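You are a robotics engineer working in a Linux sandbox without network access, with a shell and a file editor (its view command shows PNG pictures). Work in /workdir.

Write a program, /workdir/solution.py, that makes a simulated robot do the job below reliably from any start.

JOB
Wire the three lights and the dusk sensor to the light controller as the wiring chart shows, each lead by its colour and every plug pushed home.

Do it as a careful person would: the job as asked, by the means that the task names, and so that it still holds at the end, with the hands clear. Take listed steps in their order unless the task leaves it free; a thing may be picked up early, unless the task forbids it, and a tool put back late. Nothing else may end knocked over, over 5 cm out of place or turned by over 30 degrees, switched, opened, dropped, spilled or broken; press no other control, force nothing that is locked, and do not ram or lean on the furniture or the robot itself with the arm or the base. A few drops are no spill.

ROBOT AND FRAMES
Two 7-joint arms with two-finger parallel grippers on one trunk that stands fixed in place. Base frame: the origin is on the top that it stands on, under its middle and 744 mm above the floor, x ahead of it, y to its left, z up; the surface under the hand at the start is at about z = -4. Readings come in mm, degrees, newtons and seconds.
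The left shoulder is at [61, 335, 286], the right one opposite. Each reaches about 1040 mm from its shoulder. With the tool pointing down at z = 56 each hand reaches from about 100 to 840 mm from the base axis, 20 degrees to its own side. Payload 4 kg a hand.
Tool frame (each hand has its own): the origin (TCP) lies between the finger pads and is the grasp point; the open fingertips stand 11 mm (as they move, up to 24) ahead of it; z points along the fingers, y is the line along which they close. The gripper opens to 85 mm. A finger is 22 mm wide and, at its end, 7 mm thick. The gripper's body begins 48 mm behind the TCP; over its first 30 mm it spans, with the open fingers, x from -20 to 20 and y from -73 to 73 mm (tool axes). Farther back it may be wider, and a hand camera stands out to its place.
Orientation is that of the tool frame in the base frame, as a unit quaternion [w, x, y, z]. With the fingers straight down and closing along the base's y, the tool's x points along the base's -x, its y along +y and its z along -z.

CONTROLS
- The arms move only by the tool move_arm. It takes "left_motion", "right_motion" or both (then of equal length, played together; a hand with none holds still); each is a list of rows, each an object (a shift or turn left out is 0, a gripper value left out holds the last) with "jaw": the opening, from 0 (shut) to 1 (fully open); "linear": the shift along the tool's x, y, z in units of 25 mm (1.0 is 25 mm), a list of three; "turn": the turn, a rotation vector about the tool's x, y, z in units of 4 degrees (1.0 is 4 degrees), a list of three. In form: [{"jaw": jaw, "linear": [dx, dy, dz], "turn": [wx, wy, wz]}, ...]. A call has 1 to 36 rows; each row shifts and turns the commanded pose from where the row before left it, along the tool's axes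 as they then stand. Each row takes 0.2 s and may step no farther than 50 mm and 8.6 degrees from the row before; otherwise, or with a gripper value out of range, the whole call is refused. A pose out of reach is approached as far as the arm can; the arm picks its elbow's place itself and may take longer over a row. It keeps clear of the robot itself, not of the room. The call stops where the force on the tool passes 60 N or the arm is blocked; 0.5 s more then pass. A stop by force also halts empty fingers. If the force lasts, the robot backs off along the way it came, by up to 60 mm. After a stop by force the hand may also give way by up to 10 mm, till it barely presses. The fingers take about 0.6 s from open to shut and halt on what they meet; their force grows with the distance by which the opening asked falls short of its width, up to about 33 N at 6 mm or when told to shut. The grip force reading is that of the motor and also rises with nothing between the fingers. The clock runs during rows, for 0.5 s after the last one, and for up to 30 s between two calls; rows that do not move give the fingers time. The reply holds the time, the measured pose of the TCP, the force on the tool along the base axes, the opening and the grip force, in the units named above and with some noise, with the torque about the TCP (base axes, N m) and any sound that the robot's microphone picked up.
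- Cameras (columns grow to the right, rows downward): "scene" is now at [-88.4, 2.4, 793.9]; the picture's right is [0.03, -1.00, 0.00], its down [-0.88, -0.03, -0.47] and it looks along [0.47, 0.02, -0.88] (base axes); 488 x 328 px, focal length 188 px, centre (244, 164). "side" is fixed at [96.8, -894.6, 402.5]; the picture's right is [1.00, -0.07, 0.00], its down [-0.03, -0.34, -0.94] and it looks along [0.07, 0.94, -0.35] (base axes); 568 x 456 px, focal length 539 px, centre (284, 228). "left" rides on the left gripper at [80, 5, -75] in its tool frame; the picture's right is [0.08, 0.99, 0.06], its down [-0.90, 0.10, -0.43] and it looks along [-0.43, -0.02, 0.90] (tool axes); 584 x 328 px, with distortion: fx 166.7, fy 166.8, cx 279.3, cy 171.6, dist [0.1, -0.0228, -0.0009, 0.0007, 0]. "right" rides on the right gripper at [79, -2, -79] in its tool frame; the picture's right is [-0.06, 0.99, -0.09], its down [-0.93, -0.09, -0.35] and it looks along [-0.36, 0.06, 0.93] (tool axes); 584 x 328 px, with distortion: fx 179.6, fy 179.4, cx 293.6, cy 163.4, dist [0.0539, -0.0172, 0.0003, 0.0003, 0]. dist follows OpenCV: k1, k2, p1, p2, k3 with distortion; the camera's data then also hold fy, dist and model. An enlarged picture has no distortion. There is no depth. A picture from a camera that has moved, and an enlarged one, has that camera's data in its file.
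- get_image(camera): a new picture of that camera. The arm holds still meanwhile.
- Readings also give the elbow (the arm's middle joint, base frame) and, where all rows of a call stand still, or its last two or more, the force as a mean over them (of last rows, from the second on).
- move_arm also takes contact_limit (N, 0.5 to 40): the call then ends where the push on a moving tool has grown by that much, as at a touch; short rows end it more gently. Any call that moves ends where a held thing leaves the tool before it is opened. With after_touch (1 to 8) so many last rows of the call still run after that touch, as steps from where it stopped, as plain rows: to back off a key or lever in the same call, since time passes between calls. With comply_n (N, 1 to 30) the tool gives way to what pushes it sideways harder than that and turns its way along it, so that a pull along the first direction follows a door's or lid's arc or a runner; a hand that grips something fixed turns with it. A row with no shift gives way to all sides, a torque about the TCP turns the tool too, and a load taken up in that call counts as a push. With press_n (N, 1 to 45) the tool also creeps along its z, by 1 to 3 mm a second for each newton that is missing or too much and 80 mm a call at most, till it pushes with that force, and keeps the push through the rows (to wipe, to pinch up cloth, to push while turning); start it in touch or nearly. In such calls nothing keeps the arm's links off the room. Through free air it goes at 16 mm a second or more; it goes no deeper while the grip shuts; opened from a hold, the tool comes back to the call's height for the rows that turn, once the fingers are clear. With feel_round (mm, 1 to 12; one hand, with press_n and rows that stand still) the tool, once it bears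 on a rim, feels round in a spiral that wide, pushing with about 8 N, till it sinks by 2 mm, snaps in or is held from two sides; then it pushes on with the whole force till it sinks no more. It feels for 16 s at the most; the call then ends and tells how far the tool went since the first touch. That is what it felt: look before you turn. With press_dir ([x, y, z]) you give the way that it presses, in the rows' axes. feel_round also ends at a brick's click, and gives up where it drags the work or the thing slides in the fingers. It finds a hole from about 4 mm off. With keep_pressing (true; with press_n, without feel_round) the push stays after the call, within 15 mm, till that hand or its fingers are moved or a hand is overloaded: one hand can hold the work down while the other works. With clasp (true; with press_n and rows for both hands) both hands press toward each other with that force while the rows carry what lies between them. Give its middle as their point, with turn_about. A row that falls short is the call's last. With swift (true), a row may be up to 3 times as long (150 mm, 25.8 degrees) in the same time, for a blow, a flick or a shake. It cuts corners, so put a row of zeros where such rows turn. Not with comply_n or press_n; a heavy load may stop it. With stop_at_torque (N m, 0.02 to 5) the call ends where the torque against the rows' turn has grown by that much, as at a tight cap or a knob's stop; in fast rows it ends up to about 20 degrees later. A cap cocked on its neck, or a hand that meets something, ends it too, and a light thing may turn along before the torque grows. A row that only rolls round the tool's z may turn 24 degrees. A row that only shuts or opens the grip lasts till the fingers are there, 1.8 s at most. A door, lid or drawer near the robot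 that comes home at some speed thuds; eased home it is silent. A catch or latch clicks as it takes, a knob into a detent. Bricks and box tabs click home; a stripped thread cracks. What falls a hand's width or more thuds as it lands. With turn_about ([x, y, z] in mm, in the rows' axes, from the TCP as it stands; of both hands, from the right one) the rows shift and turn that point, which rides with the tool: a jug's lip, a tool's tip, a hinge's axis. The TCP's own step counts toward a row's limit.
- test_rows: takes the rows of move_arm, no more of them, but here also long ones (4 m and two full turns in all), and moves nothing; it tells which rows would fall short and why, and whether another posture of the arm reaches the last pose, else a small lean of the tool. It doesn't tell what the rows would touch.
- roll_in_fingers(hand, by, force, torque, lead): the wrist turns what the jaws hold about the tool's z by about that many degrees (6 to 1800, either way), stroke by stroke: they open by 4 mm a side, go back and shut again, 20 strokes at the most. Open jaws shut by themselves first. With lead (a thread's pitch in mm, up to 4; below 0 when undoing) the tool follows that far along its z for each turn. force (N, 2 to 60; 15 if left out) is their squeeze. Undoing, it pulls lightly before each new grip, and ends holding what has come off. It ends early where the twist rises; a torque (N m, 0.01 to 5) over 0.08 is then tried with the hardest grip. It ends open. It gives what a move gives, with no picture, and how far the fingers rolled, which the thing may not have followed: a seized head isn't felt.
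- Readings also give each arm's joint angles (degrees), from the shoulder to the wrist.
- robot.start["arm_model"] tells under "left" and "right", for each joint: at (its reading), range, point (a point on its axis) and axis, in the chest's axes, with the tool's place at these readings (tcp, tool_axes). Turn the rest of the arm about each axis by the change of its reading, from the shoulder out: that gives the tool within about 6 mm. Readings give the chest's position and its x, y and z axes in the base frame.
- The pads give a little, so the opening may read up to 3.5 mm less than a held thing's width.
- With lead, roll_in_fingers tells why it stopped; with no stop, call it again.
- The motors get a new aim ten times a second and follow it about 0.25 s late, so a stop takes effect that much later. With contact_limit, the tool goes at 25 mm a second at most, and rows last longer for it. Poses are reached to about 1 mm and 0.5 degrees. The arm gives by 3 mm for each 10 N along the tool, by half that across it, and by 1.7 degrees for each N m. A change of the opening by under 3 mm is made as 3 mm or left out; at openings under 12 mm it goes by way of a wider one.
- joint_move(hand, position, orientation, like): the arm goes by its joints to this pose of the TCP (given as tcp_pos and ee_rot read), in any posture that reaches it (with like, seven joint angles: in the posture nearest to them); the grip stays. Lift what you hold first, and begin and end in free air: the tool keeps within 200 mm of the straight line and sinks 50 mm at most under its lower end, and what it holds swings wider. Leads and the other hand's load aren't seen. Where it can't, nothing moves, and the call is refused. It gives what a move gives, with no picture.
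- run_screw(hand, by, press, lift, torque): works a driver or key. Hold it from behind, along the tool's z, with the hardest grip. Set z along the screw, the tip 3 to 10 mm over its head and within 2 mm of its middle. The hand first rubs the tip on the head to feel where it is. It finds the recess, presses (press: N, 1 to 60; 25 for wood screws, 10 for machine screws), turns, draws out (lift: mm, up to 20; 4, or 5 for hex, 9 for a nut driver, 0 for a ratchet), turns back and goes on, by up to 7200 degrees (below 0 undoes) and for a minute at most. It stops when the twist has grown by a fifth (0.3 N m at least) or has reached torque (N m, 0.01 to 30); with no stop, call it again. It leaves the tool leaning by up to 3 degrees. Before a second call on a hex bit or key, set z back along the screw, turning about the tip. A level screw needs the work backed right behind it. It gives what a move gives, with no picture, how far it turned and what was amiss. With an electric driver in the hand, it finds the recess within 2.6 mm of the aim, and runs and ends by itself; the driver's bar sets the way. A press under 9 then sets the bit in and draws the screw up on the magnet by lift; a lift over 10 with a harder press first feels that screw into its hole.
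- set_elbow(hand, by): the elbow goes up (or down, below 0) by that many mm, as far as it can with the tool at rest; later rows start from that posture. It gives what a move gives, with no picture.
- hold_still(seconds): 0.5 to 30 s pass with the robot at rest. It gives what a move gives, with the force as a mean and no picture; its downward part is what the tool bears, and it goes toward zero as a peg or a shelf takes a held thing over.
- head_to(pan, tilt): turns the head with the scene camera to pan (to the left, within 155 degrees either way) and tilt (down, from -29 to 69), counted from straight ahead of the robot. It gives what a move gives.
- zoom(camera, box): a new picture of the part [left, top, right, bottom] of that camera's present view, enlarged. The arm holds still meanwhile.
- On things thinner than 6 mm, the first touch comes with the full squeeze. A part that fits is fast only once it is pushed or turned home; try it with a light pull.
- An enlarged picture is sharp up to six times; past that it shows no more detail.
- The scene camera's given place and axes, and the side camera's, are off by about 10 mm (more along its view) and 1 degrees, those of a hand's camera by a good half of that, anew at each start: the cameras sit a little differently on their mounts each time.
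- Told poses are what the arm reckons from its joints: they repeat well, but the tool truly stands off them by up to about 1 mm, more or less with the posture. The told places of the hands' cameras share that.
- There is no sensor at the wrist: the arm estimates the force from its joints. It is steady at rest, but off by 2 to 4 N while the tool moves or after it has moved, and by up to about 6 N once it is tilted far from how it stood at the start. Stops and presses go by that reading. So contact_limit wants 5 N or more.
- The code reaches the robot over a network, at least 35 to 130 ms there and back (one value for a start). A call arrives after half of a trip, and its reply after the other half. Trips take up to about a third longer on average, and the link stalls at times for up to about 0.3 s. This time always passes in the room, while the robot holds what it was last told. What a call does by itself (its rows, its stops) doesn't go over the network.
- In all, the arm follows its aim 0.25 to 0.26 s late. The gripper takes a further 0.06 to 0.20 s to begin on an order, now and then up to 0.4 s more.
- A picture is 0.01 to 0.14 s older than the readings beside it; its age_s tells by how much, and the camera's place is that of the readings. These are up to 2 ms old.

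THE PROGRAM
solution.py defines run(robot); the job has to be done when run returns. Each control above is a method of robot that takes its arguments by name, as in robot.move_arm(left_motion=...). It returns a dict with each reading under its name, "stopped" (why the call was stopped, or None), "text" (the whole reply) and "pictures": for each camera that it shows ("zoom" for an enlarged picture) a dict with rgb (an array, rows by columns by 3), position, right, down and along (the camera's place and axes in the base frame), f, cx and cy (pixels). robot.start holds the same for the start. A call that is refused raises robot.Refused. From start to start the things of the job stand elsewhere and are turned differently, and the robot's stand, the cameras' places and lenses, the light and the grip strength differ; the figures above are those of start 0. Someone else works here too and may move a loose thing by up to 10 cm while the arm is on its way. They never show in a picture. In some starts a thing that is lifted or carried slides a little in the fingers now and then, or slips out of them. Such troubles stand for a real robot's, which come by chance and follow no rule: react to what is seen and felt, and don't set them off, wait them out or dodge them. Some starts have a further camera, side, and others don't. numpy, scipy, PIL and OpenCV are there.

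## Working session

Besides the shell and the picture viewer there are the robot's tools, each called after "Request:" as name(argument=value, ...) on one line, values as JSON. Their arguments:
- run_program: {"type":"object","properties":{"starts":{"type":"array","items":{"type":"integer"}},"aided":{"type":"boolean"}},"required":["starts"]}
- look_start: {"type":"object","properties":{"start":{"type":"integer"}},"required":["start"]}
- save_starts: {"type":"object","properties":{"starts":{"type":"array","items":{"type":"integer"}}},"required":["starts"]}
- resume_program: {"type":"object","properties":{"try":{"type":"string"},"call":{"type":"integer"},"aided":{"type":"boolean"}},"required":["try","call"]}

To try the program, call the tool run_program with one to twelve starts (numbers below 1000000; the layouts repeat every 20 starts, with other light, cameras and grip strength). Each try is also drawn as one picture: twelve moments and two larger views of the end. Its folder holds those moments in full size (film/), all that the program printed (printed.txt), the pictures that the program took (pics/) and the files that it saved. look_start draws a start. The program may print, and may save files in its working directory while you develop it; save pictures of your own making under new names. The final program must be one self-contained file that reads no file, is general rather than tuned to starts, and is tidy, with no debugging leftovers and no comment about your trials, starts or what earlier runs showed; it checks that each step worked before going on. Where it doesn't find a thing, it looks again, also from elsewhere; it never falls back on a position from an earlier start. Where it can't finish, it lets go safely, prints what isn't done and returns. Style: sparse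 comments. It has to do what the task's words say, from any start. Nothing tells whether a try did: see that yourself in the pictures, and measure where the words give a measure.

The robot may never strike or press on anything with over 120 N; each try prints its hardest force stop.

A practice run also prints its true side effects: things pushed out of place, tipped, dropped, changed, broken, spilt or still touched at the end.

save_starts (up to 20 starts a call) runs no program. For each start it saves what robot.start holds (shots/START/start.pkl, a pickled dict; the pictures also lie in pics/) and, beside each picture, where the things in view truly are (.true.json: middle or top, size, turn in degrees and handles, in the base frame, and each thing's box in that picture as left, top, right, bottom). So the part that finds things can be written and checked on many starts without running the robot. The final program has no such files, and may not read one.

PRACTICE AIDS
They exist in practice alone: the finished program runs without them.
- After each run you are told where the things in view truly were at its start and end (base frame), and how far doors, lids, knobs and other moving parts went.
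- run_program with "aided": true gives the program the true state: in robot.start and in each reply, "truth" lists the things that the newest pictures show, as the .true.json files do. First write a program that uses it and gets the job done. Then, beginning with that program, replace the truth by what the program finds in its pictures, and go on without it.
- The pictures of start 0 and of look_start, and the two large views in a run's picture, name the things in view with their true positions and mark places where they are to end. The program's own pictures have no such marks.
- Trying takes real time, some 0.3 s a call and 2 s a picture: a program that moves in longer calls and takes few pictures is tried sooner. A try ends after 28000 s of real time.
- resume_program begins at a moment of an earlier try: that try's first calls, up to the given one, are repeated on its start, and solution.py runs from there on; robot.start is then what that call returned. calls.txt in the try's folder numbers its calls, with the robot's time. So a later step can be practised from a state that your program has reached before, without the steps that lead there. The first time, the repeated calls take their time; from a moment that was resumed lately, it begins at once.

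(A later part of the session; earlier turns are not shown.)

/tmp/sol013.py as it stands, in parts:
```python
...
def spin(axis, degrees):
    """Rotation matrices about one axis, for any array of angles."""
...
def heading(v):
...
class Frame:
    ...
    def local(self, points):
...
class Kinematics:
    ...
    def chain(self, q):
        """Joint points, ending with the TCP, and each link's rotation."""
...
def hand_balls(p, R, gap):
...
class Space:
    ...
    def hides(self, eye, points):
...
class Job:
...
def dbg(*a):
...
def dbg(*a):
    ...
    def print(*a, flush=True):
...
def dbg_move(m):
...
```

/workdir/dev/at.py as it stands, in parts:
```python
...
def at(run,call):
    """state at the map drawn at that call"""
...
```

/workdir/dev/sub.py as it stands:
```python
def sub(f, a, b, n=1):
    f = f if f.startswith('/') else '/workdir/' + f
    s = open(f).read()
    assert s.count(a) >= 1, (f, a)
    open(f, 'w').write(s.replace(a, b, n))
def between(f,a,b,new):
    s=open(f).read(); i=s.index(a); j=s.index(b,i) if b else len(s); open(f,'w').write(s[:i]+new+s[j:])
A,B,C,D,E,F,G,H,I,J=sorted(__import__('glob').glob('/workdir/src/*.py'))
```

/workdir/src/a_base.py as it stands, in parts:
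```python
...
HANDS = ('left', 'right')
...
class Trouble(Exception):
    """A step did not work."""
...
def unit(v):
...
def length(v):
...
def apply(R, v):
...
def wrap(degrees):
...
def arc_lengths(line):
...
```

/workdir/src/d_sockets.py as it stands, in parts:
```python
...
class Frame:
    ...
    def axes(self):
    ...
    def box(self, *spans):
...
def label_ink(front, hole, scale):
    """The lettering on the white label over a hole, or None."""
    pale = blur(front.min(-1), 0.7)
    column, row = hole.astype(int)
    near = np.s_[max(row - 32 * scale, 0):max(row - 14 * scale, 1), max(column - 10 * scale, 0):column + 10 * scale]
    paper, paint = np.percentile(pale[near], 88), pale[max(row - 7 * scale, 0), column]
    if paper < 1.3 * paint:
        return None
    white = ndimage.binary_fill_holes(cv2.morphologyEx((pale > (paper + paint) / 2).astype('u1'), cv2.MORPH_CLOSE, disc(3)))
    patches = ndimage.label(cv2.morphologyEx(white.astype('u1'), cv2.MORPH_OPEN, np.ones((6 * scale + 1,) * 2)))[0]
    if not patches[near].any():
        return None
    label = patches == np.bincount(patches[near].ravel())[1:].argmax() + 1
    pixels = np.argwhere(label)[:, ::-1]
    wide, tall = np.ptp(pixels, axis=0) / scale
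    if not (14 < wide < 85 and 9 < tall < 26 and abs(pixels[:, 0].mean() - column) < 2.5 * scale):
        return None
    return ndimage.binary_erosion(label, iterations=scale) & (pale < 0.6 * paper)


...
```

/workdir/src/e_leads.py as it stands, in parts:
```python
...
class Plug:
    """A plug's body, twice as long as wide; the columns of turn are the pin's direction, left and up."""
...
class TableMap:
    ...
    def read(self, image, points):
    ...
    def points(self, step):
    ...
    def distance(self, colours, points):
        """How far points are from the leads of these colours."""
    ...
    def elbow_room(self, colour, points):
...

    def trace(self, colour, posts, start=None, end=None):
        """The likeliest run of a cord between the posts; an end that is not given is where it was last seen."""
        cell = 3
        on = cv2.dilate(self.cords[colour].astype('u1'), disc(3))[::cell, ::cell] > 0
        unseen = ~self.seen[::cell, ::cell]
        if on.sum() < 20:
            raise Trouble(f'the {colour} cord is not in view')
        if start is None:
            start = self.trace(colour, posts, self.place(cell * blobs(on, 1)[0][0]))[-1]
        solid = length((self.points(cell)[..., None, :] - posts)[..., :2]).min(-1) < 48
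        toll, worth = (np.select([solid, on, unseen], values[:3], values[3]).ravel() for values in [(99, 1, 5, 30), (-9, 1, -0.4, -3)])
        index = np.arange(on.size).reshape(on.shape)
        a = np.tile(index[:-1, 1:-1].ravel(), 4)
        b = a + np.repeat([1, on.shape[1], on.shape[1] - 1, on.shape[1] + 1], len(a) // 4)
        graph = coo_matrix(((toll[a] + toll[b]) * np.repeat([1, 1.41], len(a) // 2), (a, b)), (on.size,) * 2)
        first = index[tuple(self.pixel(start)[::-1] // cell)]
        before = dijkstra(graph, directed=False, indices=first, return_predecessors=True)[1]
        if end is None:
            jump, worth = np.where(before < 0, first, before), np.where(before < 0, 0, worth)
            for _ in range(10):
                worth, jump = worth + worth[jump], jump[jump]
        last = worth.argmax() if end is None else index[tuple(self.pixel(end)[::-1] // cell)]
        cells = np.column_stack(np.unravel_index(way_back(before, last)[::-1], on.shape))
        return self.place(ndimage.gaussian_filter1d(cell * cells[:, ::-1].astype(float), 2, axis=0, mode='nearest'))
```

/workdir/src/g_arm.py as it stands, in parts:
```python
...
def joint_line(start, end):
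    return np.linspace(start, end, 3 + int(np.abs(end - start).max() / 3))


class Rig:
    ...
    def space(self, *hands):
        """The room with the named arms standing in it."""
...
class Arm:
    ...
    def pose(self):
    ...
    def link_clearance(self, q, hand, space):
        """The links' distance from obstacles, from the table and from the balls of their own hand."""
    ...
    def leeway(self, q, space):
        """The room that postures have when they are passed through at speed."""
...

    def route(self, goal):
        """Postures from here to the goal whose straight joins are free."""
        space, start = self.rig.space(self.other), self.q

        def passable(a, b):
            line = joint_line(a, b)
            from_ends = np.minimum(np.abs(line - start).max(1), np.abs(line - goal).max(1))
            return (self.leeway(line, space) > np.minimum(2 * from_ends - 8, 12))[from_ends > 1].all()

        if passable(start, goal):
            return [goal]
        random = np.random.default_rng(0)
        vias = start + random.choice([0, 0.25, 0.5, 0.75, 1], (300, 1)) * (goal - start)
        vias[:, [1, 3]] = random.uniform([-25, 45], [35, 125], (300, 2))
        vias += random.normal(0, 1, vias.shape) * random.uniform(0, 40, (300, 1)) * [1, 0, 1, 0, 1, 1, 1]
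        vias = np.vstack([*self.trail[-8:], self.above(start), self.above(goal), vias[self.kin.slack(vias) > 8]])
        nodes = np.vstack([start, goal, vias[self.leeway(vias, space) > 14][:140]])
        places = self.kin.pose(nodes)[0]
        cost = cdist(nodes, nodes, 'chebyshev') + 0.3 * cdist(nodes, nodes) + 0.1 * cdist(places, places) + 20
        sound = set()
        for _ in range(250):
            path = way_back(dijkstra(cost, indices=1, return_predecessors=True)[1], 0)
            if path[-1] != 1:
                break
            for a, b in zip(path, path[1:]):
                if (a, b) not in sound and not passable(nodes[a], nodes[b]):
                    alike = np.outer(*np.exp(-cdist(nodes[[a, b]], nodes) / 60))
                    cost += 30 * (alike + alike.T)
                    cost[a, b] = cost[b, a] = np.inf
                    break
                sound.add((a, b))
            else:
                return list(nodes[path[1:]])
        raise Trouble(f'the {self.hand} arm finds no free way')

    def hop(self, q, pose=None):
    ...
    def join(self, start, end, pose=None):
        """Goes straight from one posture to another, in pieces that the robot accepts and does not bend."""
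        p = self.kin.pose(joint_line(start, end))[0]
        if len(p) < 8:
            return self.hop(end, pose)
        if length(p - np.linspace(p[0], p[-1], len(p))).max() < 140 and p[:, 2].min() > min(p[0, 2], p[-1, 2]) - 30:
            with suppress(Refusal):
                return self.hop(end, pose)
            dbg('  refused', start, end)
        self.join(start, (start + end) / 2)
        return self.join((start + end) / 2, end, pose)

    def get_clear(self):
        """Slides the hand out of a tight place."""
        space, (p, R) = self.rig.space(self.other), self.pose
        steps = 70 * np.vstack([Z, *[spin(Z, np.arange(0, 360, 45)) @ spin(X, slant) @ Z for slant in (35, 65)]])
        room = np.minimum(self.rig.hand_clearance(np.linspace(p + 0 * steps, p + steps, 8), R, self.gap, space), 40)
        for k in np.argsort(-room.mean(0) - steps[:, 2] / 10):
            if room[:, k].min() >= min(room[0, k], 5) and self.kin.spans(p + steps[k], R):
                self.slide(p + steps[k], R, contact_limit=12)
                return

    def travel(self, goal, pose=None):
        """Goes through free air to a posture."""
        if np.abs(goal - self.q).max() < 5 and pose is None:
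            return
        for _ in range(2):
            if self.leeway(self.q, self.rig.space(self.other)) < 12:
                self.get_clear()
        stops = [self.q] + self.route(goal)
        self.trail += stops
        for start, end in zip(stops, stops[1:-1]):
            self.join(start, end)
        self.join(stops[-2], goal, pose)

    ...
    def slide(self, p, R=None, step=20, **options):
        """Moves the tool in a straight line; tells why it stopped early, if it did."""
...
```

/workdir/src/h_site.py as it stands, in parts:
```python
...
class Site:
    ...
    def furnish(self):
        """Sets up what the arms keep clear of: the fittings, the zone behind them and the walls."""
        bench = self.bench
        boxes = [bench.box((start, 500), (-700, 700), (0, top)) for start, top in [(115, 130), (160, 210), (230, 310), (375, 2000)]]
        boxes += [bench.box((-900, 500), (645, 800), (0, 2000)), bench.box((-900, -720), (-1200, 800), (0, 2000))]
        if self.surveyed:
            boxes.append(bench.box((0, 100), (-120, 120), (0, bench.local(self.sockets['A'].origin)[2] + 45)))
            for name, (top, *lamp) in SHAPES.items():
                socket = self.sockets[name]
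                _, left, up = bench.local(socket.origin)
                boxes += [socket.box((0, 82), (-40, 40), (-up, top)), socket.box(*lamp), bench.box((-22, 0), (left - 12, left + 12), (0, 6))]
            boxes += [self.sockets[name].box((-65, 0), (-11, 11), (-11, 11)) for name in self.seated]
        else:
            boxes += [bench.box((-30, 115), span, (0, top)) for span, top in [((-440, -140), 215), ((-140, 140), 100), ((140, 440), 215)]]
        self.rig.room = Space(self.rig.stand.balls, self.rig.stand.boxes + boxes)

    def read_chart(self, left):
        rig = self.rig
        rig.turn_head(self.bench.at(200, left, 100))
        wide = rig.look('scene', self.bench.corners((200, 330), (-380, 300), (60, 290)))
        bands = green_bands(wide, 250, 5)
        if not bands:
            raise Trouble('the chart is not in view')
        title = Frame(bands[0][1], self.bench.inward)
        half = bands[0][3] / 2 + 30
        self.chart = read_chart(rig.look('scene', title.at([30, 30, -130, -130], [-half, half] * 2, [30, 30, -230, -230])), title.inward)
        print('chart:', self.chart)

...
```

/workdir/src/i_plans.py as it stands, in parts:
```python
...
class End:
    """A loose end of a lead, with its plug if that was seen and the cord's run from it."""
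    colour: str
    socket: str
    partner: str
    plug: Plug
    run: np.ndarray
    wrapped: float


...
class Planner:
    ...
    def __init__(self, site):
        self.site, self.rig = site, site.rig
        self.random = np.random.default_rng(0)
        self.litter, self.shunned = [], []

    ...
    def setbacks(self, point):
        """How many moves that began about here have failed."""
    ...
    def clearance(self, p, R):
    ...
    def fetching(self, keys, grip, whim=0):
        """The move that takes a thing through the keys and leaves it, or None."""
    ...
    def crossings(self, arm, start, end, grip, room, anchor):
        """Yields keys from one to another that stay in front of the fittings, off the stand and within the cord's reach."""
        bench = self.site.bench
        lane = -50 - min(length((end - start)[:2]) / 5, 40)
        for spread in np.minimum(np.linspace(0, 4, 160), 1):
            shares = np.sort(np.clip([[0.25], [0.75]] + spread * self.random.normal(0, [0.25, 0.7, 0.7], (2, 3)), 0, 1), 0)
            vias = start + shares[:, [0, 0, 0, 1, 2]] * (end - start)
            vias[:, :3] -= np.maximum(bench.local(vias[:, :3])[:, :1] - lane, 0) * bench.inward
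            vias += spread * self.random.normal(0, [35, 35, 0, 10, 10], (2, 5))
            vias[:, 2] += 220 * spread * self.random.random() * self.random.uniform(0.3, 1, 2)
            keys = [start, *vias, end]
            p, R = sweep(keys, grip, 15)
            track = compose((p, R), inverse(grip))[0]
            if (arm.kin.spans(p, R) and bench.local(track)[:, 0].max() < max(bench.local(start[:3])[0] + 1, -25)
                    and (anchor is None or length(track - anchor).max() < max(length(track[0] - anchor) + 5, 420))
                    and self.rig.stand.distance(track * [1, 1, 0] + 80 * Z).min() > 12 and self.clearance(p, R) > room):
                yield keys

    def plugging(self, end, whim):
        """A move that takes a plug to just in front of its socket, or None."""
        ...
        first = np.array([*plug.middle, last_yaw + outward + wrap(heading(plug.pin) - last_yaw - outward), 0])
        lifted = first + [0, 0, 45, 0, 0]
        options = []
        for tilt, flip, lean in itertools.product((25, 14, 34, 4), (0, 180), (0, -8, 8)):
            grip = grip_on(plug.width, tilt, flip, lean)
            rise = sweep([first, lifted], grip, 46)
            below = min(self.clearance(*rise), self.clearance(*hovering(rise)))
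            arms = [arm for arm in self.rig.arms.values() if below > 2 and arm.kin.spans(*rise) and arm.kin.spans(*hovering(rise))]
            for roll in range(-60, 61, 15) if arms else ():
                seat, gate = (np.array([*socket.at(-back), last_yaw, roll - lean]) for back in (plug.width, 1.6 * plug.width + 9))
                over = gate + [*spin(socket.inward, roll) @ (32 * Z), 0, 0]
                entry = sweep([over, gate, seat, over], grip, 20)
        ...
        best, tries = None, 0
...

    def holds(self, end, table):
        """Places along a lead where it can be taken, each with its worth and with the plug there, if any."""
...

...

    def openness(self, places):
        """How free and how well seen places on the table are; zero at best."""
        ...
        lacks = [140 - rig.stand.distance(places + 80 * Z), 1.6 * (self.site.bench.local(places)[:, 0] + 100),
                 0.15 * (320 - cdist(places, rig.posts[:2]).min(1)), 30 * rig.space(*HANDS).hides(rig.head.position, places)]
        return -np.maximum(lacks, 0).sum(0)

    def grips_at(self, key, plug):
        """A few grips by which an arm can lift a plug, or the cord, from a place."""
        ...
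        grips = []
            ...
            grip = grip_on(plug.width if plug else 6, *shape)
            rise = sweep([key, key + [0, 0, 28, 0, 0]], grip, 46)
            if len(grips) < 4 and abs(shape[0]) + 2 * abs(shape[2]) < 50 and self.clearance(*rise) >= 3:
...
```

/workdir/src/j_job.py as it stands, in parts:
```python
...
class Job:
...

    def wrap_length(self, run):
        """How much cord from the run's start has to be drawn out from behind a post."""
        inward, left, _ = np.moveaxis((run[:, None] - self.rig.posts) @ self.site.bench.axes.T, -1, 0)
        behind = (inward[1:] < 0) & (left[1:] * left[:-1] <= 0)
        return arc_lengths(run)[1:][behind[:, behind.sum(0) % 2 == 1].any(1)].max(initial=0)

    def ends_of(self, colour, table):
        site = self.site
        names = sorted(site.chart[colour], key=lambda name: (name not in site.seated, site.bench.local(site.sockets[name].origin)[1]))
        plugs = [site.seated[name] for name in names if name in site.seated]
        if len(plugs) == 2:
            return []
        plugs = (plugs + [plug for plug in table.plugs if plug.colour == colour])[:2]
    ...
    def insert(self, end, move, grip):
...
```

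```bash
cd /workdir && grep -n -A14 "^\[4[01][0-9] " runs/016_start233/log.txt | grep -v "None \[.stops" | head -8 | cut -c1-200; bash dev/log.sh 016_start233 | grep -B3 "^the right hand was stopped" | head -4; grep -A3 "^\[30[6-8] " runs/016_start238/log.txt | cut -c1-140 | head -5; cat > /tmp/a.py <<'EOF'
exec(open('/workdir/dev/at.py').read())
rig,site,job,m,E=at('016_start238',305)
arm=rig.arms['right']
for q in ([53.3,43.7,-33.7,84.3,41,48.9,146.1],[54,46.9,-35.3,84.1,37.8,46.1,149.9]):
    q=np.array(q); p,R=arm.kin.pose(q); sp=rig.space('left')
    hb=hand_balls(p,R,28); d=sp.distance(hb[:,:3])-hb[:,3]; k=d.argmin()
    print(p,site.bench.local(p),R.round(2).tolist(),'hand',d.min(),hb[k],'links',arm.link_clearance(q,hb,sp),arm.kin.chain(q)[0][[3,5]])
print(rig.arms['left'].q, arm.q)
EOF
python3 /tmp/a.py; ls runs/016_start238/film runs/016_start233/film | tr '\n' ' '; sed -n '305,310p' runs/016_start238/calls.txt; sed -n '418,423p' runs/016_start233/calls.txt
```

```text
276:[404 567s] ends [('blue', 'B', [-142.0, -391.0], 0.97, 0), ('blue', 'POST', [-245.0, 89.0], 0.97, 0), ('yellow', 'C', [-209.0, 158.0], 0.86, 0)]
277:[404 567s]   rank blue B 0 0 0.0 -236.88
278:[404 567s]   rank blue POST 0 0 0.0 235.21
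279:[404 567s]   rank yellow C 0 0 4.0 -222.96
280:[404 567s] draw yellow C at 101 C [-184.   63.] > [-119. -168.] swing 0 worth 34 to [-146.  -71.] then 47 r t0F l-6 r0 c65 n11 h49 2
281:[404 567s] try yellow C draw r t0F l-6 r0 c65 n11 h49
288:[412 590s]   > move_arm stopped in row 13 (right hand): the force on the tool changed by as much as was asked; the commanded pose now lies on the row's line, as far along as the tool got ['stops s
291:[414 592s]   cord grip 2.3 [ 0.3 -0.5 -0.6] 1.62
[356] try yellow SENSOR plug l t14 l0 c40 n11 h86
[404] draw yellow C at 101 C [-184 63] > [-119 -168] s0 w34 to [-146 -71] then 47 r t0F l-6 c65
[418] ease right off [2.7 4.7 1.7] 0.79 F [5.9 8.5 -0.7] q [77.8 42.1 7.3 97.6 -14.4 43.6 -140.2] plan None
the right hand was stopped:  touch
[308 401s]   > joint_move stopped (right hand): the force on the tool passed its limit at 62 N (the readings are from after the stop); the c
[308 401s]   hop off right [ 54.   46.9 -35.3  84.1  37.8  46.1 149.9] [ 53.3  43.7 -33.7  84.3  41.   48.9 146.1] [ 40.2 -14.6  26.4]
the right arm was stopped: stopped (right hand): the force on the tool passed its limit at 62 N (the readings are from after the stop); the 
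[309 404s]   > move_arm None ['stops so far: 1, the hardest at 62 N']
[310 407s]   > joint_move None ['stops so far: 1, the hardest at 62 N']
[273.5 236.4 140.6] [-24.  157.4 147.5] [[-0.36, -0.92, 0.18], [-0.9, 0.39, 0.21], [-0.27, -0.09, -0.96]] hand -2.3303462877916488 [295.8 239.5 126.7   4.5] links 54.36075831706202 [[ 237.6 -102.8  592.6]
 [ 217.7  170.1  437.8]]
[232.5 250.7 114.1] [-66.2 167.8 121. ] [[-0.31, -0.95, 0.08], [-0.92, 0.32, 0.23], [-0.24, 0.0, -0.97]] hand 20.940229334178 [271.4 225.3 160.7  20. ] links 54.36469530805914 [[244.6 -87.3 576.1]
 [208.8 180.  414.5]]
[-18.7 -15.1   0.8  60.3   0.2  94.8  55.5] [-18.8 -14.9   0.5  59.7   0.5  95.3  61.4]
runs/016_start233/film: 00_0s.png 01_32s.png 02_88s.png 03_136s.png 04_203s.png 05_284s.png 06_438s.png 07_609s.png 08_770s.png 09_930s.png 10_1146s.png 11_1318s.png  runs/016_start238/film: 00_0s.png 01_22s.png 02_60s.png 03_100s.png 04_145s.png 05_207s.png 06_324s.png 07_451s.png 08_595s.png 09_702s.png 10_823s.png 11_928s.png 305 393.6 s joint_move
306 395.9 s joint_move
307 398.4 s joint_move
308 401.0 s joint_move
309 404.4 s move_arm
310 406.8 s joint_move
418 600.5 s move_arm
419 602.4 s move_arm
420 609.0 s move_arm
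421 611.1 s move_arm
422 612.9 s joint_move
423 612.9 s zoom
```

```bash
cd /workdir && cat >> /tmp/a.py <<'EOF'
goal=np.array([54,46.9,-35.3,84.1,37.8,46.1,149.9])
r=[arm.q]+arm.route(goal); print(np.array(r))
L=np.linspace(r[-2],r[-1],40)[-9:]
for q in L: print(q, site.bench.local(arm.kin.pose(q)[0]), arm.leeway(q,sp).round(1))
print(arm.gap, site.bench.local(site.sockets['STEP'].origin))
EOF
python3 /tmp/a.py | tail -16
```

```text
[232.5 250.7 114.1] [-66.2 167.8 121. ] [[-0.31, -0.95, 0.08], [-0.92, 0.32, 0.23], [-0.24, 0.0, -0.97]] hand 20.940229334178 [271.4 225.3 160.7  20. ] links 54.36469530805914 [[244.6 -87.3 576.1]
 [208.8 180.  414.5]]
[-18.7 -15.1   0.8  60.3   0.2  94.8  55.5] [-18.8 -14.9   0.5  59.7   0.5  95.3  61.4]
[[-18.8 -14.9   0.5  59.7   0.5  95.3  61.4]
 [  0.3 -16.8  -6.3  70.    3.2  85.5  80.6]
 [ 54.   46.9 -35.3  84.1  37.8  46.1 149.9]]
[ 43.   33.8 -29.4  81.2  30.7  54.2 135.7] [ 96.2 105.  242.9] 42.0
[ 44.4  35.5 -30.1  81.6  31.6  53.2 137.5] [ 78.6 116.2 227.3] 54.4
[ 45.7  37.1 -30.8  81.9  32.5  52.2 139.2] [ 60.1 126.5 211.8] 54.3
[ 47.1  38.7 -31.6  82.3  33.4  51.1 141. ] [ 40.9 135.9 196.3] 36.8
[ 48.5  40.4 -32.3  82.7  34.3  50.1 142.8] [ 20.8 144.4 181. ] 19.9
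[ 49.9  42.  -33.1  83.   35.1  49.1 144.6] [  0.  151.9 165.7] 8.6
[ 51.2  43.6 -33.8  83.4  36.   48.1 146.3] [-21.5 158.3 150.6] -3.5
[ 52.6  45.3 -34.6  83.7  36.9  47.1 148.1] [-43.6 163.6 135.7] 8.7
[ 54.   46.9 -35.3  84.1  37.8  46.1 149.9] [-66.2 167.8 121. ] 21.1
26.5 [ -0.  200.2  38.4]
```

```bash
cd /workdir && cat > dev/maps.sh <<'EOF'
#!/bin/bash
# maps.sh cols scale run:call ...
c=$1; s=$2; shift; shift; L=""
for x in "$@"; do r=${x%%:*}; for k in $(echo ${x##*:} | tr ',' ' '); do L="$L $(ls /workdir/runs/$r/d$(printf %04d $k)_*map.jpg)"; done; done
python3 /workdir/dev/mont.py $c $s $L
EOF
bash dev/log.sh 016_start225 110 | head -40; bash dev/maps.sh 3 0.5 016_start233:404,434 016_start235:548 016_start234:$(ls runs/016_start234/*map.jpg | head -1 | sed 's/.*\/d0*\([0-9]*\)_.*/\1/') 016_start225:$(ls runs/016_start225/*map.jpg | sed -n '1p;6p' | sed 's/.*\/d0*\([0-9]*\)_.*/\1/' | tr '\n' ',')
```

```text
the left hand finds no place to look from
[72] draw blue POST at 424 C [-332 -150] > [-298 -200] s-2 w-348 to [-326 170] then 99 l t0F l-0 c42
[102] draw blue POST at 404 C [-305 -176] > [-68 -214] s17 w-355 to [-356 -6] then 260 l t0 l0 c38
[146] draw blue POST at 68 C [-260 -115] > [-97 -164] s-4 w-50 to [-161 -139] then 124 l t0 l6 c27
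[179] draw blue POST at 0 P [-265 -93] > [-197 -179] s80 w45 to [-197 -179] then 69 l t30 l-8 c36
[212] try blue POST plug r t25 l-8 r38 c142 n23 h81
[275] draw blue B at 106 C [-77 -66] > [-82 44] s1 w26 to [-74 -63] then 24 l t0 l0 c23
[285] cord grip 0.8 [-0.5 0 -1 ] 0.74
[307] try blue B plug r t14 l0 r-15 c58 n15 h83
[357] try yellow SENSOR plug l t25 l0 r-30 c70 n15 h78
the right hand finds no place to look from
the left hand finds no place to look from
no hand can look there
[410] draw yellow C at 267 C [-124 -99] > [-135 -158] s1 w17 to [-107 105] then 17 l t0 l0 c30
the right hand finds no place to look from
the left hand finds no place to look from
no hand can look there
[441] try yellow C plug r t25 l0 r-15 c48 n11 h89
[444] beside 2 5.73
a cord lies over the yellow plug
the right hand finds no place to look from
the left hand finds no place to look from
no hand can look there
[459] draw yellow C at 228 C [-172 -111] > [-167 -171] s14 w67 to [-117 51] then 21 l t0 l0 c23
the right hand finds no place to look from
the left hand finds no place to look from
no hand can look there
[490] try yellow C plug l t25 l0 r30 c64 n11 h79
[493] beside 3 0.0
a cord lies over the yellow plug
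the right hand finds no place to look from
the left hand finds no place to look from
no hand can look there
[508] draw yellow C at 188 C [-183 -123] > [-231 -158] s-14 w109 to [-128 -3] then 20 l t0 l0 c26
the right hand finds no place to look from
the left hand finds no place to look from
no hand can look there
[539] try yellow C plug l t25 l0 r30 c57 n8 h79
[542] beside 2 2.86
a cord lies over the yellow plug
```

View /workdir/dev/m.png

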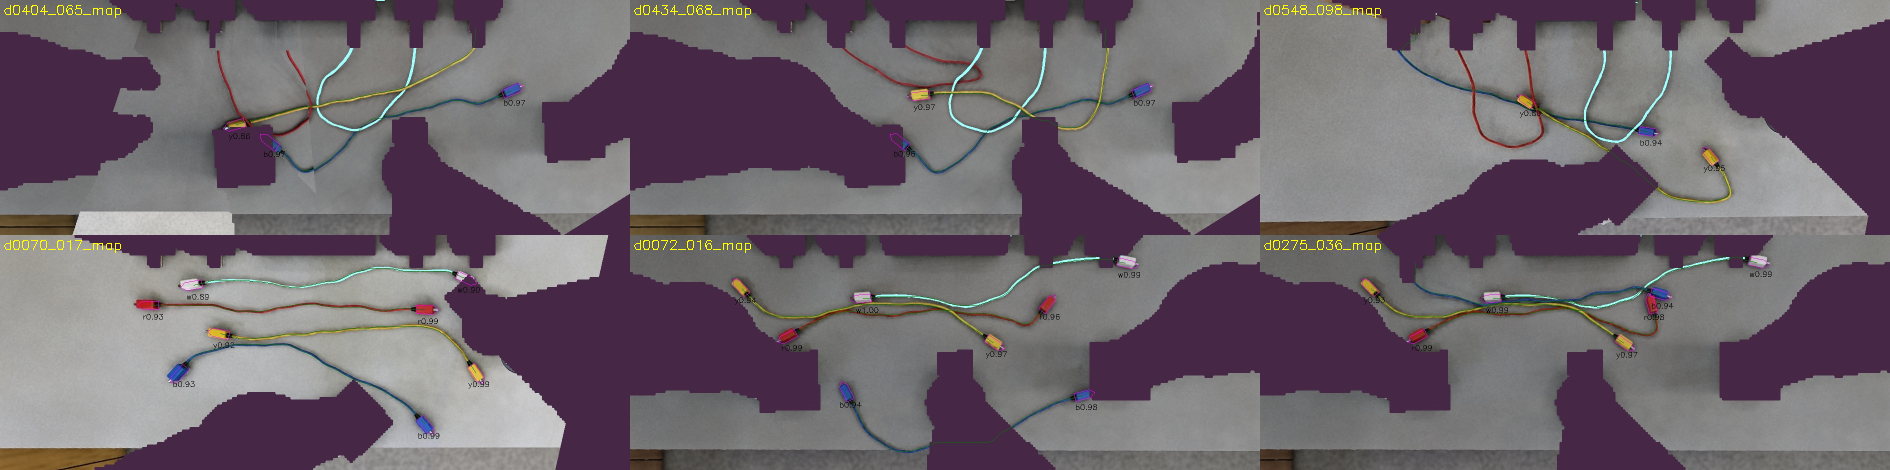

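```bash
cd /workdir && cat > dev/t15.py <<'EOF'
import sys
run,call,name=sys.argv[1],int(sys.argv[2]),sys.argv[3]
exec(open('/workdir/dev/at.py').read())
rig,site,job,m,E=at(run,call); pl=job.planner; end=E[name]
st={}
oc=pl.crossings
def cr(*a):
    st['c']=1
    for k in oc(*a):
        st['k']=1; yield k
pl.crossings=cr
t=time.time()
lefts=range(450,-451,-100)
print(name,'   '+' '.join(f'{l:6d}' for l in lefts))
for inward in (-80,-150,-240):
    row=[]
    for left in lefts:
        s=''
        for yaw in (150,90,30,-30,-90,-150):
            st.clear()
            p=Plug(end.colour,site.bench.at(inward,left,8),spin(Z,heading(site.bench.inward)+yaw),job.width)
            mv=pl.plugging(replace(end,plug=p),0)
            s+=(mv.arm.hand[0].upper() if mv.cost<150 else mv.arm.hand[0]) if mv else 't' if 'k' in st else 'c' if 'c' in st else '.'
        row.append(s)
    print(f'{inward:7d}',' '.join(row),flush=True)
print(time.time()-t, site.bench.local(rig.posts)[:,:2].round().tolist())
EOF
(python3 dev/t15.py 016_start227 693 SENSOR > /tmp/1.txt; python3 dev/t15.py 016_start221 1040 STEP > /tmp/3.txt) & python3 dev/t15.py 016_start229 970 POST > /tmp/2.txt;  python3 dev/t15.py 016_start237 105 POST > /tmp/4.txt; wait; cat /tmp/[1-4].txt
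```

```text
Traceback (most recent call last):
  File "/workdir/dev/t15.py", line 4, in <module>
    rig,site,job,m,E=at(run,call); pl=job.planner; end=E[name]
                     ~~^^^^^^^^^^
  File "<string>", line 5, in at
IndexError: list index out of range
Traceback (most recent call last):
  File "/workdir/dev/t15.py", line 4, in <module>
    rig,site,job,m,E=at(run,call); pl=job.planner; end=E[name]
                     ~~^^^^^^^^^^
  File "<string>", line 5, in at
IndexError: list index out of range
Traceback (most recent call last):
  File "/workdir/dev/t15.py", line 4, in <module>
    rig,site,job,m,E=at(run,call); pl=job.planner; end=E[name]
                     ~~^^^^^^^^^^
  File "<string>", line 5, in at
IndexError: list index out of range
Traceback (most recent call last):
  File "/workdir/dev/t15.py", line 4, in <module>
    rig,site,job,m,E=at(run,call); pl=job.planner; end=E[name]
                     ~~^^^^^^^^^^
  File "<string>", line 5, in at
IndexError: list index out of range
```

```bash
cd /workdir && sed -i 's/^run,call,name=/RUN,call,name=/; s/at(run,call)/at(RUN,call)/' dev/t15.py; (python3 dev/t15.py 016_start227 693 SENSOR > /tmp/1.txt; python3 dev/t15.py 016_start221 1040 STEP > /tmp/3.txt) & python3 dev/t15.py 016_start229 970 POST > /tmp/2.txt;  python3 dev/t15.py 016_start237 105 POST > /tmp/4.txt; wait; cat /tmp/[1-4].txt
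```

```text
SENSOR       450    350    250    150     50    -50   -150   -250   -350   -450
    -80 ...... ...... ...... ...... ...... ...... ...... ...... ...... ......
   -150 ...... ...... ...... ...... ...... ...... ...... ...... ...... ......
   -240 ...... ...... ...... ...... ...... ...... ...... ...... ...... ......
15.093982696533203 [[-312.0, -86.0], [128.0, -578.0], [-136.0, -372.0]]
POST       450    350    250    150     50    -50   -150   -250   -350   -450
    -80 c..lLl ...... ...... ...... .c.... ...... ccccLc ccccLc .c.... ...cLc
   -150 ....Lc ...... ...... ...... cc.... cccc.c cccclc ccccLc cc.cLc ....cc
   -240 ...... ...... ...... ...... ...... ...... cc.... c.ccLc ...... ......
25.201677322387695 [[-233.0, 246.0], [-269.0, -413.0], [-311.0, -80.0]]
STEP       450    350    250    150     50    -50   -150   -250   -350   -450
    -80 ...... ...... .rr... rR.... ...... ...... rRRRRr ....Rr ...... ......
   -150 ...... ...... rr.... rr...r RRR.rr RRRRRr RR.RRR r...RR ...... ......
   -240 ...... ...... ...... ...... r..... RRRR.r ...... ...... ...... ......
22.642560958862305 [[-273.0, 129.0], [-205.0, -528.0], [-299.0, -205.0]]
POST       450    350    250    150     50    -50   -150   -250   -350   -450
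    -80 .R...r .RR.R. .L.RR. .LL.R. ..LLR. ...LR. ...... ...... rcc... Rrc..t
   -150 ...... RRRR.R ...R.R R..... L.L..R ...LRL ...... ...... Rcc... Rcc..t
   -240 ..R... R.RR.R ...RtR ...... L.L..L ..LLLL ...... ..c... ccc... cccc..
31.718571424484253 [[-188.0, 497.0], [-179.0, -163.0], [-243.0, 166.0]]
```

```bash
cd /workdir && cat > /tmp/e.py <<'EOF'
import sys; sys.path.insert(0,'/workdir/dev')
from sub import *
# routes
sub(G,"3 + int(np.abs(end - start).max() / 3))","3 + int(np.abs(end - start).max() / 1.5))")
sub(G,"if len(p) < 8:","if len(p) < 13:")
between(G,"    def route(self, goal):","        if passable(start, goal):",'''    def route(self, goal, margin):
        """Postures from here to the goal whose straight joins are free, or None."""
        space, start = self.rig.space(self.other), self.q
        ends = np.array([start, goal])
        tight = self.leeway(ends, space)

        def passable(a, b):
            line = joint_line(a, b)
            wanted = (np.minimum(tight - 4, 12) + 1.5 * cdist(line, ends, 'chebyshev')).min(1)
            return (self.leeway(line, space) > np.minimum(wanted, margin)).all()

''')
sub(G,"vias[self.leeway(vias, space) > 14][:140]","vias[self.leeway(vias, space) > margin + 2][:140]")
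sub(G,"        raise Trouble(f'the {self.hand} arm finds no free way')\n","        return None\n")
sub(G,"""        stops = [self.q] + self.route(goal)
""","""        way = self.route(goal, 25) or self.route(goal, 10)
        if not way:
            raise Trouble(f'the {self.hand} arm finds no free way')
        stops = [self.q] + way
""")
sub(G,'''"""Slides the hand out of a tight place."""''','''"""Slides the hand up and out of a tight place; tells whether something held it back."""''')
sub(G,"""                self.slide(p + steps[k], R, contact_limit=12)
                return
""","""                return bool(self.slide(p + steps[k], R, contact_limit=9))
        return False
""")
# room
sub(H,"box((-65, 0), (-11, 11), (-11, 11))","box((-46, 0), (-10, 10), (-10, 10))")
between(J,"    def wrap_length(self, run):","    def ends_of(","")
sub(H,"    def read_chart(self, left):",'''    def wrap_length(self, run):
        """How much cord from the run's start has to be drawn out from behind a post."""
        inward, left, _ = np.moveaxis((run[:, None] - self.rig.posts) @ self.bench.axes.T, -1, 0)
        behind = (inward[1:] < 0) & (left[1:] * left[:-1] <= 0)
        return arc_lengths(run)[1:][behind[:, behind.sum(0) % 2 == 1].any(1)].max(initial=0)

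    def overhang(self, places):
        """How far places lie within the strip along the table's edges."""
        inward, left, _ = np.moveaxis(self.bench.local(places), -1, 0)
        return np.maximum(np.maximum(-inward - 280, np.abs(left) - 520), 0)

    def read_chart(self, left):''')
EOF
python3 /tmp/e.py; python3 - <<'EOF'
import sys; sys.path.insert(0,'/workdir/dev')
from sub import *
sub(I,'''    """A loose end of a lead, with its plug if that was seen and the cord's run from it."""
    colour: str
    socket: str
    partner: str
    plug: Plug
    run: np.ndarray
    wrapped: float
''','''    """An end of a lead: its loose plug if that was seen, the cord's run from it, and where wired leads lie on that."""
    colour: str
    socket: str
    partner: str
    plug: Plug
    run: np.ndarray
    covers: np.ndarray
    wrapped: float

    def snag(self, k, goals, paid_out=0):
        """How far a lead on top is dragged along when the run's point k is taken to a goal."""
        run, arc = self.run, arc_lengths(self.run)
        onward = goals[..., None, :] - run[self.covers]
        back = unit(run[np.where(self.covers < k, 0, -1)] - run[self.covers])
        free = np.abs(arc[self.covers] - arc[k]) + paid_out
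        return (np.minimum((onward * back).sum(-1), length(onward) - free + 70) * (free > -35)).max(-1, initial=0)
''')
sub(I,"self.litter, self.shunned = [], []","self.litter, self.shunned, self.pads = [], [], {}")
sub(I,"and self.rig.stand.distance(track * [1, 1, 0] + 80 * Z).min() > 12 and self.clearance(p, R) > room):",
"""and not self.site.wrap_length(track) and self.rig.stand.distance(track * [1, 1, 0] + 80 * Z).min() > 12
                    and self.clearance(p, R) > room):""")
sub(I,"range(-60, 61, 15)","range(-60, 61, 10)")
between(I,"    def holds(self, end, table):","    def openness(",'''    def plugging_cost(self, end, place, yaw, width):
        plug = Plug(end.colour, np.append(place[:2], self.rig.table + width / 2), spin(Z, yaw), width)
        move = self.plugging(replace(end, plug=plug), 0)
        return min(move.cost, 200) if move else np.inf

    def launch_pads(self, end, width):
        """Places and yaws on the table from which a plug can be taken to its socket."""
        bench, key = self.site.bench, (end.socket, *self.site.seated)
        if key not in self.pads:
            spots = itertools.product(bench.at(*np.mgrid[-240:-79:80, -450:451:75]).reshape(-1, 3), heading(bench.inward) + np.arange(0, 360, 45))
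            self.pads[key] = np.array([(*place, yaw) for place, yaw in spots if self.plugging_cost(end, place, yaw, width) < np.inf])
            dbg('  pads', end.socket, len(self.pads[key]))
        return self.pads[key]

    def holds(self, end, table):
        """Places along a lead where it can be taken, each with its worth and with the plug there, if any."""
        run, arc, seated = end.run, arc_lengths(end.run), self.site.seated
        free = ndimage.minimum_filter1d(table.elbow_room(end.colour, run), 9)
        free = np.min([free] + [length(run - plug.middle) - 32 for plug in table.plugs], 0)
        plain = ndimage.maximum_filter1d(table.distance([end.colour], run), 7) < 4
        lying = (arc >= 150 * (end.socket in seated)) & (arc < arc[-1] - 150 * (end.partner in seated))
        holds = [(k, free[k], None) for k in np.flatnonzero(plain & (free > 8) & lying)[::4]]
        holds += [(k, table.elbow_room(end.colour, run[k]) - 10, plug)
                  for k in (0, len(run) - 1) for plug in table.plugs if length(plug.middle - run[k]) < 8]
        return [(k, 5 * min(room, 18) - 150 * self.setbacks(run[k]), plug) for k, room, plug in holds if arc[k] >= 1.1 * end.wrapped]

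    def pulls(self, end, k, table, whim):
        """Ways to draw a lead from a place on it: worth, goal, swing, and where the plug then lies and points."""
        site, run, arc = self.site, end.run, arc_lengths(end.run)
        along, socket = unit(np.gradient(run, axis=0) * [1, 1, 0]), site.sockets[end.socket]
        choices = range(-120, 121, 15) if k else range(0, 360, 15), (60, 110, 170, 240, 320), (0,) if k else range(-135, 136, 45)
        turn, far, swing = np.array(list(itertools.product(*choices))).T
        goals = run[k] + far[:, None] * apply(spin(Z, turn), along[k])
        # The plug follows the cord's run until the cord is straight.
        bend = np.searchsorted(arc, end.wrapped) if end.wrapped else max(k - 25, 0)
        gain, behind = length(goals - run[bend]) - (arc[k] - arc[bend]), unit((run[bend] - goals) * [1, 1, 0])
        reached, following = np.minimum(np.searchsorted(arc, gain), len(run) - 1), (gain < arc[bend])[:, None]
        places = np.where(following, run[reached], goals + arc[k] * behind)
        if k:
            swing = np.clip(wrap(heading(-behind.T) - heading(along[k])), -70, 70)
        yaws = heading(np.where(following, -along[reached], behind).T) if k else heading(-along[0]) + swing
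        paid_out = np.where(end.covers < k, -gain[:, None], np.maximum(cdist(goals, run[end.covers]) - arc[end.covers] + arc[k], 0))
        worth = (np.where(gain < 1.2 * end.wrapped, gain - 1.2 * end.wrapped - 200, self.openness(places))
                 + 1.5 * np.minimum(table.elbow_room(end.colour, places), 40) - 0.15 * (far + arc[k]) - 0.3 * np.abs(swing)
                 - 8 * np.minimum(end.snag(k, goals), 40) - np.minimum(end.snag(0, socket.at(-35), paid_out), 100)
                 - 0.1 * length(places - socket.at(-130)) - site.overhang(goals) + whim * self.random.random(len(far)))
        allowed = (site.bench.local(goals)[:, 0] < -65) & (site.overhang(goals) < 35) & (gain > 35)
        if end.partner in site.seated:
            allowed &= length(goals - run[-1]) < max(arc[-1], 480) - arc[k] - 50
        else:
            # A cord is stiff enough to push its other plug along.
            rest = run[-1] - run[k]
            pushed = goals + apply(spin(Z, swing), rest) if length(rest) < 200 else run[-1] + np.outer(np.maximum((goals - run[k]) @ unit(rest), 0), unit(rest))
            allowed &= site.overhang(pushed) <= max(site.overhang(run[-1]), 35)
        return zip(*[part[allowed] for part in (worth, goals, swing, places, yaws)])

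    def towing(self, end, k, handle, goal, swing, grips, whim):
        """The move that takes a lead from a place on it to a goal, or None; grips keeps those found for each place."""
        if not end.wrapped and self.site.wrap_length(np.linspace(end.run[k], goal, 20)):
            return None
        first = np.array([*end.run[k], heading(handle.pin if handle else np.gradient(end.run, axis=0)[k]), 0])
        keys = [first, first + [0, 0, 45, 0, 0], *[[*goal + up * Z, first[3] + swing, 0] for up in (45, 12)]]
        if k not in grips:
            grips[k] = self.grips_at(first, handle)
        move = next(filter(None, (self.fetching(keys, grip, whim) for grip in grips[k])), None)
        return move and replace(move, plug=handle)

    def best_draw(self, end, options, width, whim):
        """The best of the draws that can be made, and whether the plug can be plugged in after it."""
        best, top, sequels, grips, tries = (None, False), -np.inf, {}, {}, Counter()
        for worth, k, handle, goal, swing, place, yaw in sorted(options, key=lambda option: -option[0]):
            if worth < top + 45 or len(sequels) > 60:
                break
            move = tries[k] < (150 if handle else 25) and self.towing(end, k, handle, goal, swing, grips, whim)
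            if not move:
                tries[k] += 1
                continue
            cell = tuple(np.round([*place[:2] / 50, yaw / 30]))
            if cell not in sequels:
                sequels[cell] = self.plugging_cost(end, place, yaw, width)
            worth -= 0.6 * min(sequels[cell], 300)
            if worth > top:
                best, top = (move, sequels[cell] < np.inf), worth
                dbg_note = ('draw', end.colour, end.socket, 'at', int(arc_lengths(end.run)[k]), 'P' if handle else 'C', self.site.bench.local(end.run[k])[:2].round(), '>', self.site.bench.local(goal)[:2].round(), 'swing', int(swing), 'worth', int(worth), 'to', self.site.bench.local(place)[:2].round(), 'then', int(min(sequels[cell], 300)), 'snag', int(end.snag(k, goal)), dbg_move(move), len(sequels))
        dbg(*dbg_note) if best[0] else 0
        return best

    def drawing(self, end, table, width, whim):
        """A move that takes the lead by its cord or by a plug and leaves this end easier to plug in, or None."""
        options = [(worth + gain, k, handle, *pull) for k, worth, handle in self.holds(end, table) for gain, *pull in self.pulls(end, k, table, whim)]
        move, ready = self.best_draw(end, options, width, whim)
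        if ready or not move or end.wrapped:
            return move
        pads = self.launch_pads(end, width)
        if not len(pads):
            return None
        lacks = [(length(pads[:, :3] - place) + np.abs(wrap(pads[:, 3] - yaw))).min() for *_, place, yaw in options]
        return self.best_draw(end, [(worth - 1.5 * lack, *rest) for (worth, *rest), lack in zip(options, lacks)], width, whim)[0]

    def clearing(self, end, table, rims, whim):
        """A move that takes up a wired lead's slack so that it no longer reaches the rims, or None."""
        run, arc, options = end.run, arc_lengths(end.run), []
        steps = np.vstack([spin(Z, np.arange(0, 360, 20)) @ (far * X) for far in (30, 55, 85, 120, 160)])
        anchors = np.searchsorted(arc, [45, arc[-1] - 45])
        for k, worth, _ in self.holds(end, table):
            goals, spans = run[k] + steps, np.abs(arc[anchors] - arc[k])
            shortfall = (cdist(goals, rims)[..., None] + cdist(rims, run[anchors]) - spans).min((1, 2))
            worths = (worth + 3 * np.minimum(shortfall, 60) - 0.3 * length(steps) - 2 * end.snag(k, goals)
                      + whim * self.random.random(len(goals)))
            allowed = (cdist(goals, run[anchors]) < spans - 8).all(1) & (self.site.bench.local(goals)[:, 0] < -65)
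            options += [(worth, k, goal) for worth, goal in zip(worths[allowed], goals[allowed])]
        grips = {}
        for worth, k, goal in sorted(options, key=lambda option: -option[0])[:400]:
            if move := self.towing(end, k, None, goal, 0, grips, whim):
                dbg('clear', end.colour, int(arc[k]), self.site.bench.local(run[k])[:2].round(), '>', self.site.bench.local(goal)[:2].round(), 'worth', int(worth), dbg_move(move))
                return move
        return None

''')
sub(I,"0.15 * (320 - cdist(places, rig.posts[:2]).min(1)), 30 * rig.space(*HANDS).hides(rig.head.position, places)]",
"0.15 * (320 - cdist(places, rig.posts[:2]).min(1)), 30 * rig.space(*HANDS).hides(rig.head.position, places),\n                 2 * self.site.overhang(places)]")
sub(I,"key + [0, 0, 28, 0, 0]","key + [0, 0, 45, 0, 0]")
sub(E,"    def trace(self, colour,",'''    def underpasses(self, colour, run, others):
        """Where along a run one of the other cords lies on top and breaks it in two."""
        cord = self.cords[colour]
        nearest = tuple(ndimage.distance_transform_edt(~cord, return_distances=False, return_indices=True))
        breaks = np.flatnonzero(np.diff(self.read(ndimage.label(cord)[0][nearest], run)))
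        return breaks[self.distance(others, run[breaks]) < 5] if others else breaks[:0]

    def trace(self, colour,''')
EOF
grep -n "def heading" -A2 src/a_base.py; sed -n '/^class Frame/,/^def /p' src/d_sockets.py | head -50; sed -n '/^def hole_near/,/^def s/p' src/d_sockets.py
```

```text
73:def heading(v):
74-    return np.degrees(np.arctan2(v[1], v[0]))
75-
class Frame:
    """A level frame whose axes run inward, to the left and up."""
    origin: np.ndarray
    inward: np.ndarray

    @property
    def left(self):
        return np.cross(Z, self.inward)

    @property
    def axes(self):
        return np.array([self.inward, self.left, Z])

    def at(self, inward=0, left=0, up=0):
        return self.origin + np.stack(np.broadcast_arrays(inward, left, up), -1) @ self.axes

    def local(self, points):
        return (points - self.origin) @ self.axes.T

    def box(self, *spans):
        return self.at(*np.mean(spans, 1)), self.axes, np.ptp(spans, axis=1) / 2

    def corners(self, *spans):
        return self.at(*np.array(list(itertools.product(*spans))).T)


@dataclass
class Sighting:
    """A socket's hole in the pixels of one view."""
    name: str
    view: View
    hole: np.ndarray


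def find_holes(front, scale):
def hole_near(view, socket):
    """The middle of a socket's hole, set right by a close view if that shows its rim."""
    steps = np.arange(-3, 3, 0.15)
    middles = grid(socket.origin, socket.left, Z, steps, steps).reshape(-1, 1, 3)
    spokes = spin(socket.inward, np.arange(0, 360, 15)) @ Z
    light = np.log([view.sample(middles + radius * spokes).max(-1) + 12 for radius in np.arange(2, 3.7, 0.15)])
    scores = np.tanh(light[3:] - light[:-3]).mean(-1).max(0)
    dbg('  hole', scores.max(), socket.local(middles[scores.argmax(), 0]))
    return middles[scores.argmax(), 0] if scores.max() > 0.45 and socket.local(view.position)[0] < -40 else socket.origin


def label_ink(front, hole, scale):
    """The lettering on the white label over a hole, or None."""
    pale = blur(front.min(-1), 0.7)
    column, row = hole.astype(int)
    near = np.s_[max(row - 32 * scale, 0):max(row - 14 * scale, 1), max(column - 10 * scale, 0):column + 10 * scale]
    paper, paint = np.percentile(pale[near], 88), pale[max(row - 7 * scale, 0), column]
    if paper < 1.3 * paint:
        return None
    white = ndimage.binary_fill_holes(cv2.morphologyEx((pale > (paper + paint) / 2).astype('u1'), cv2.MORPH_CLOSE, disc(3)))
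    patches = ndimage.label(cv2.morphologyEx(white.astype('u1'), cv2.MORPH_OPEN, np.ones((6 * scale + 1,) * 2)))[0]
    if not patches[near].any():
        return None
    label = patches == np.bincount(patches[near].ravel())[1:].argmax() + 1
    pixels = np.argwhere(label)[:, ::-1]
    wide, tall = np.ptp(pixels, axis=0) / scale
    if not (14 < wide < 85 and 9 < tall < 26 and abs(pixels[:, 0].mean() - column) < 2.5 * scale):
        return None
    return ndimage.binary_erosion(label, iterations=scale) & (pale < 0.6 * paper)


def sight_sockets(view, front, reach, names):
```

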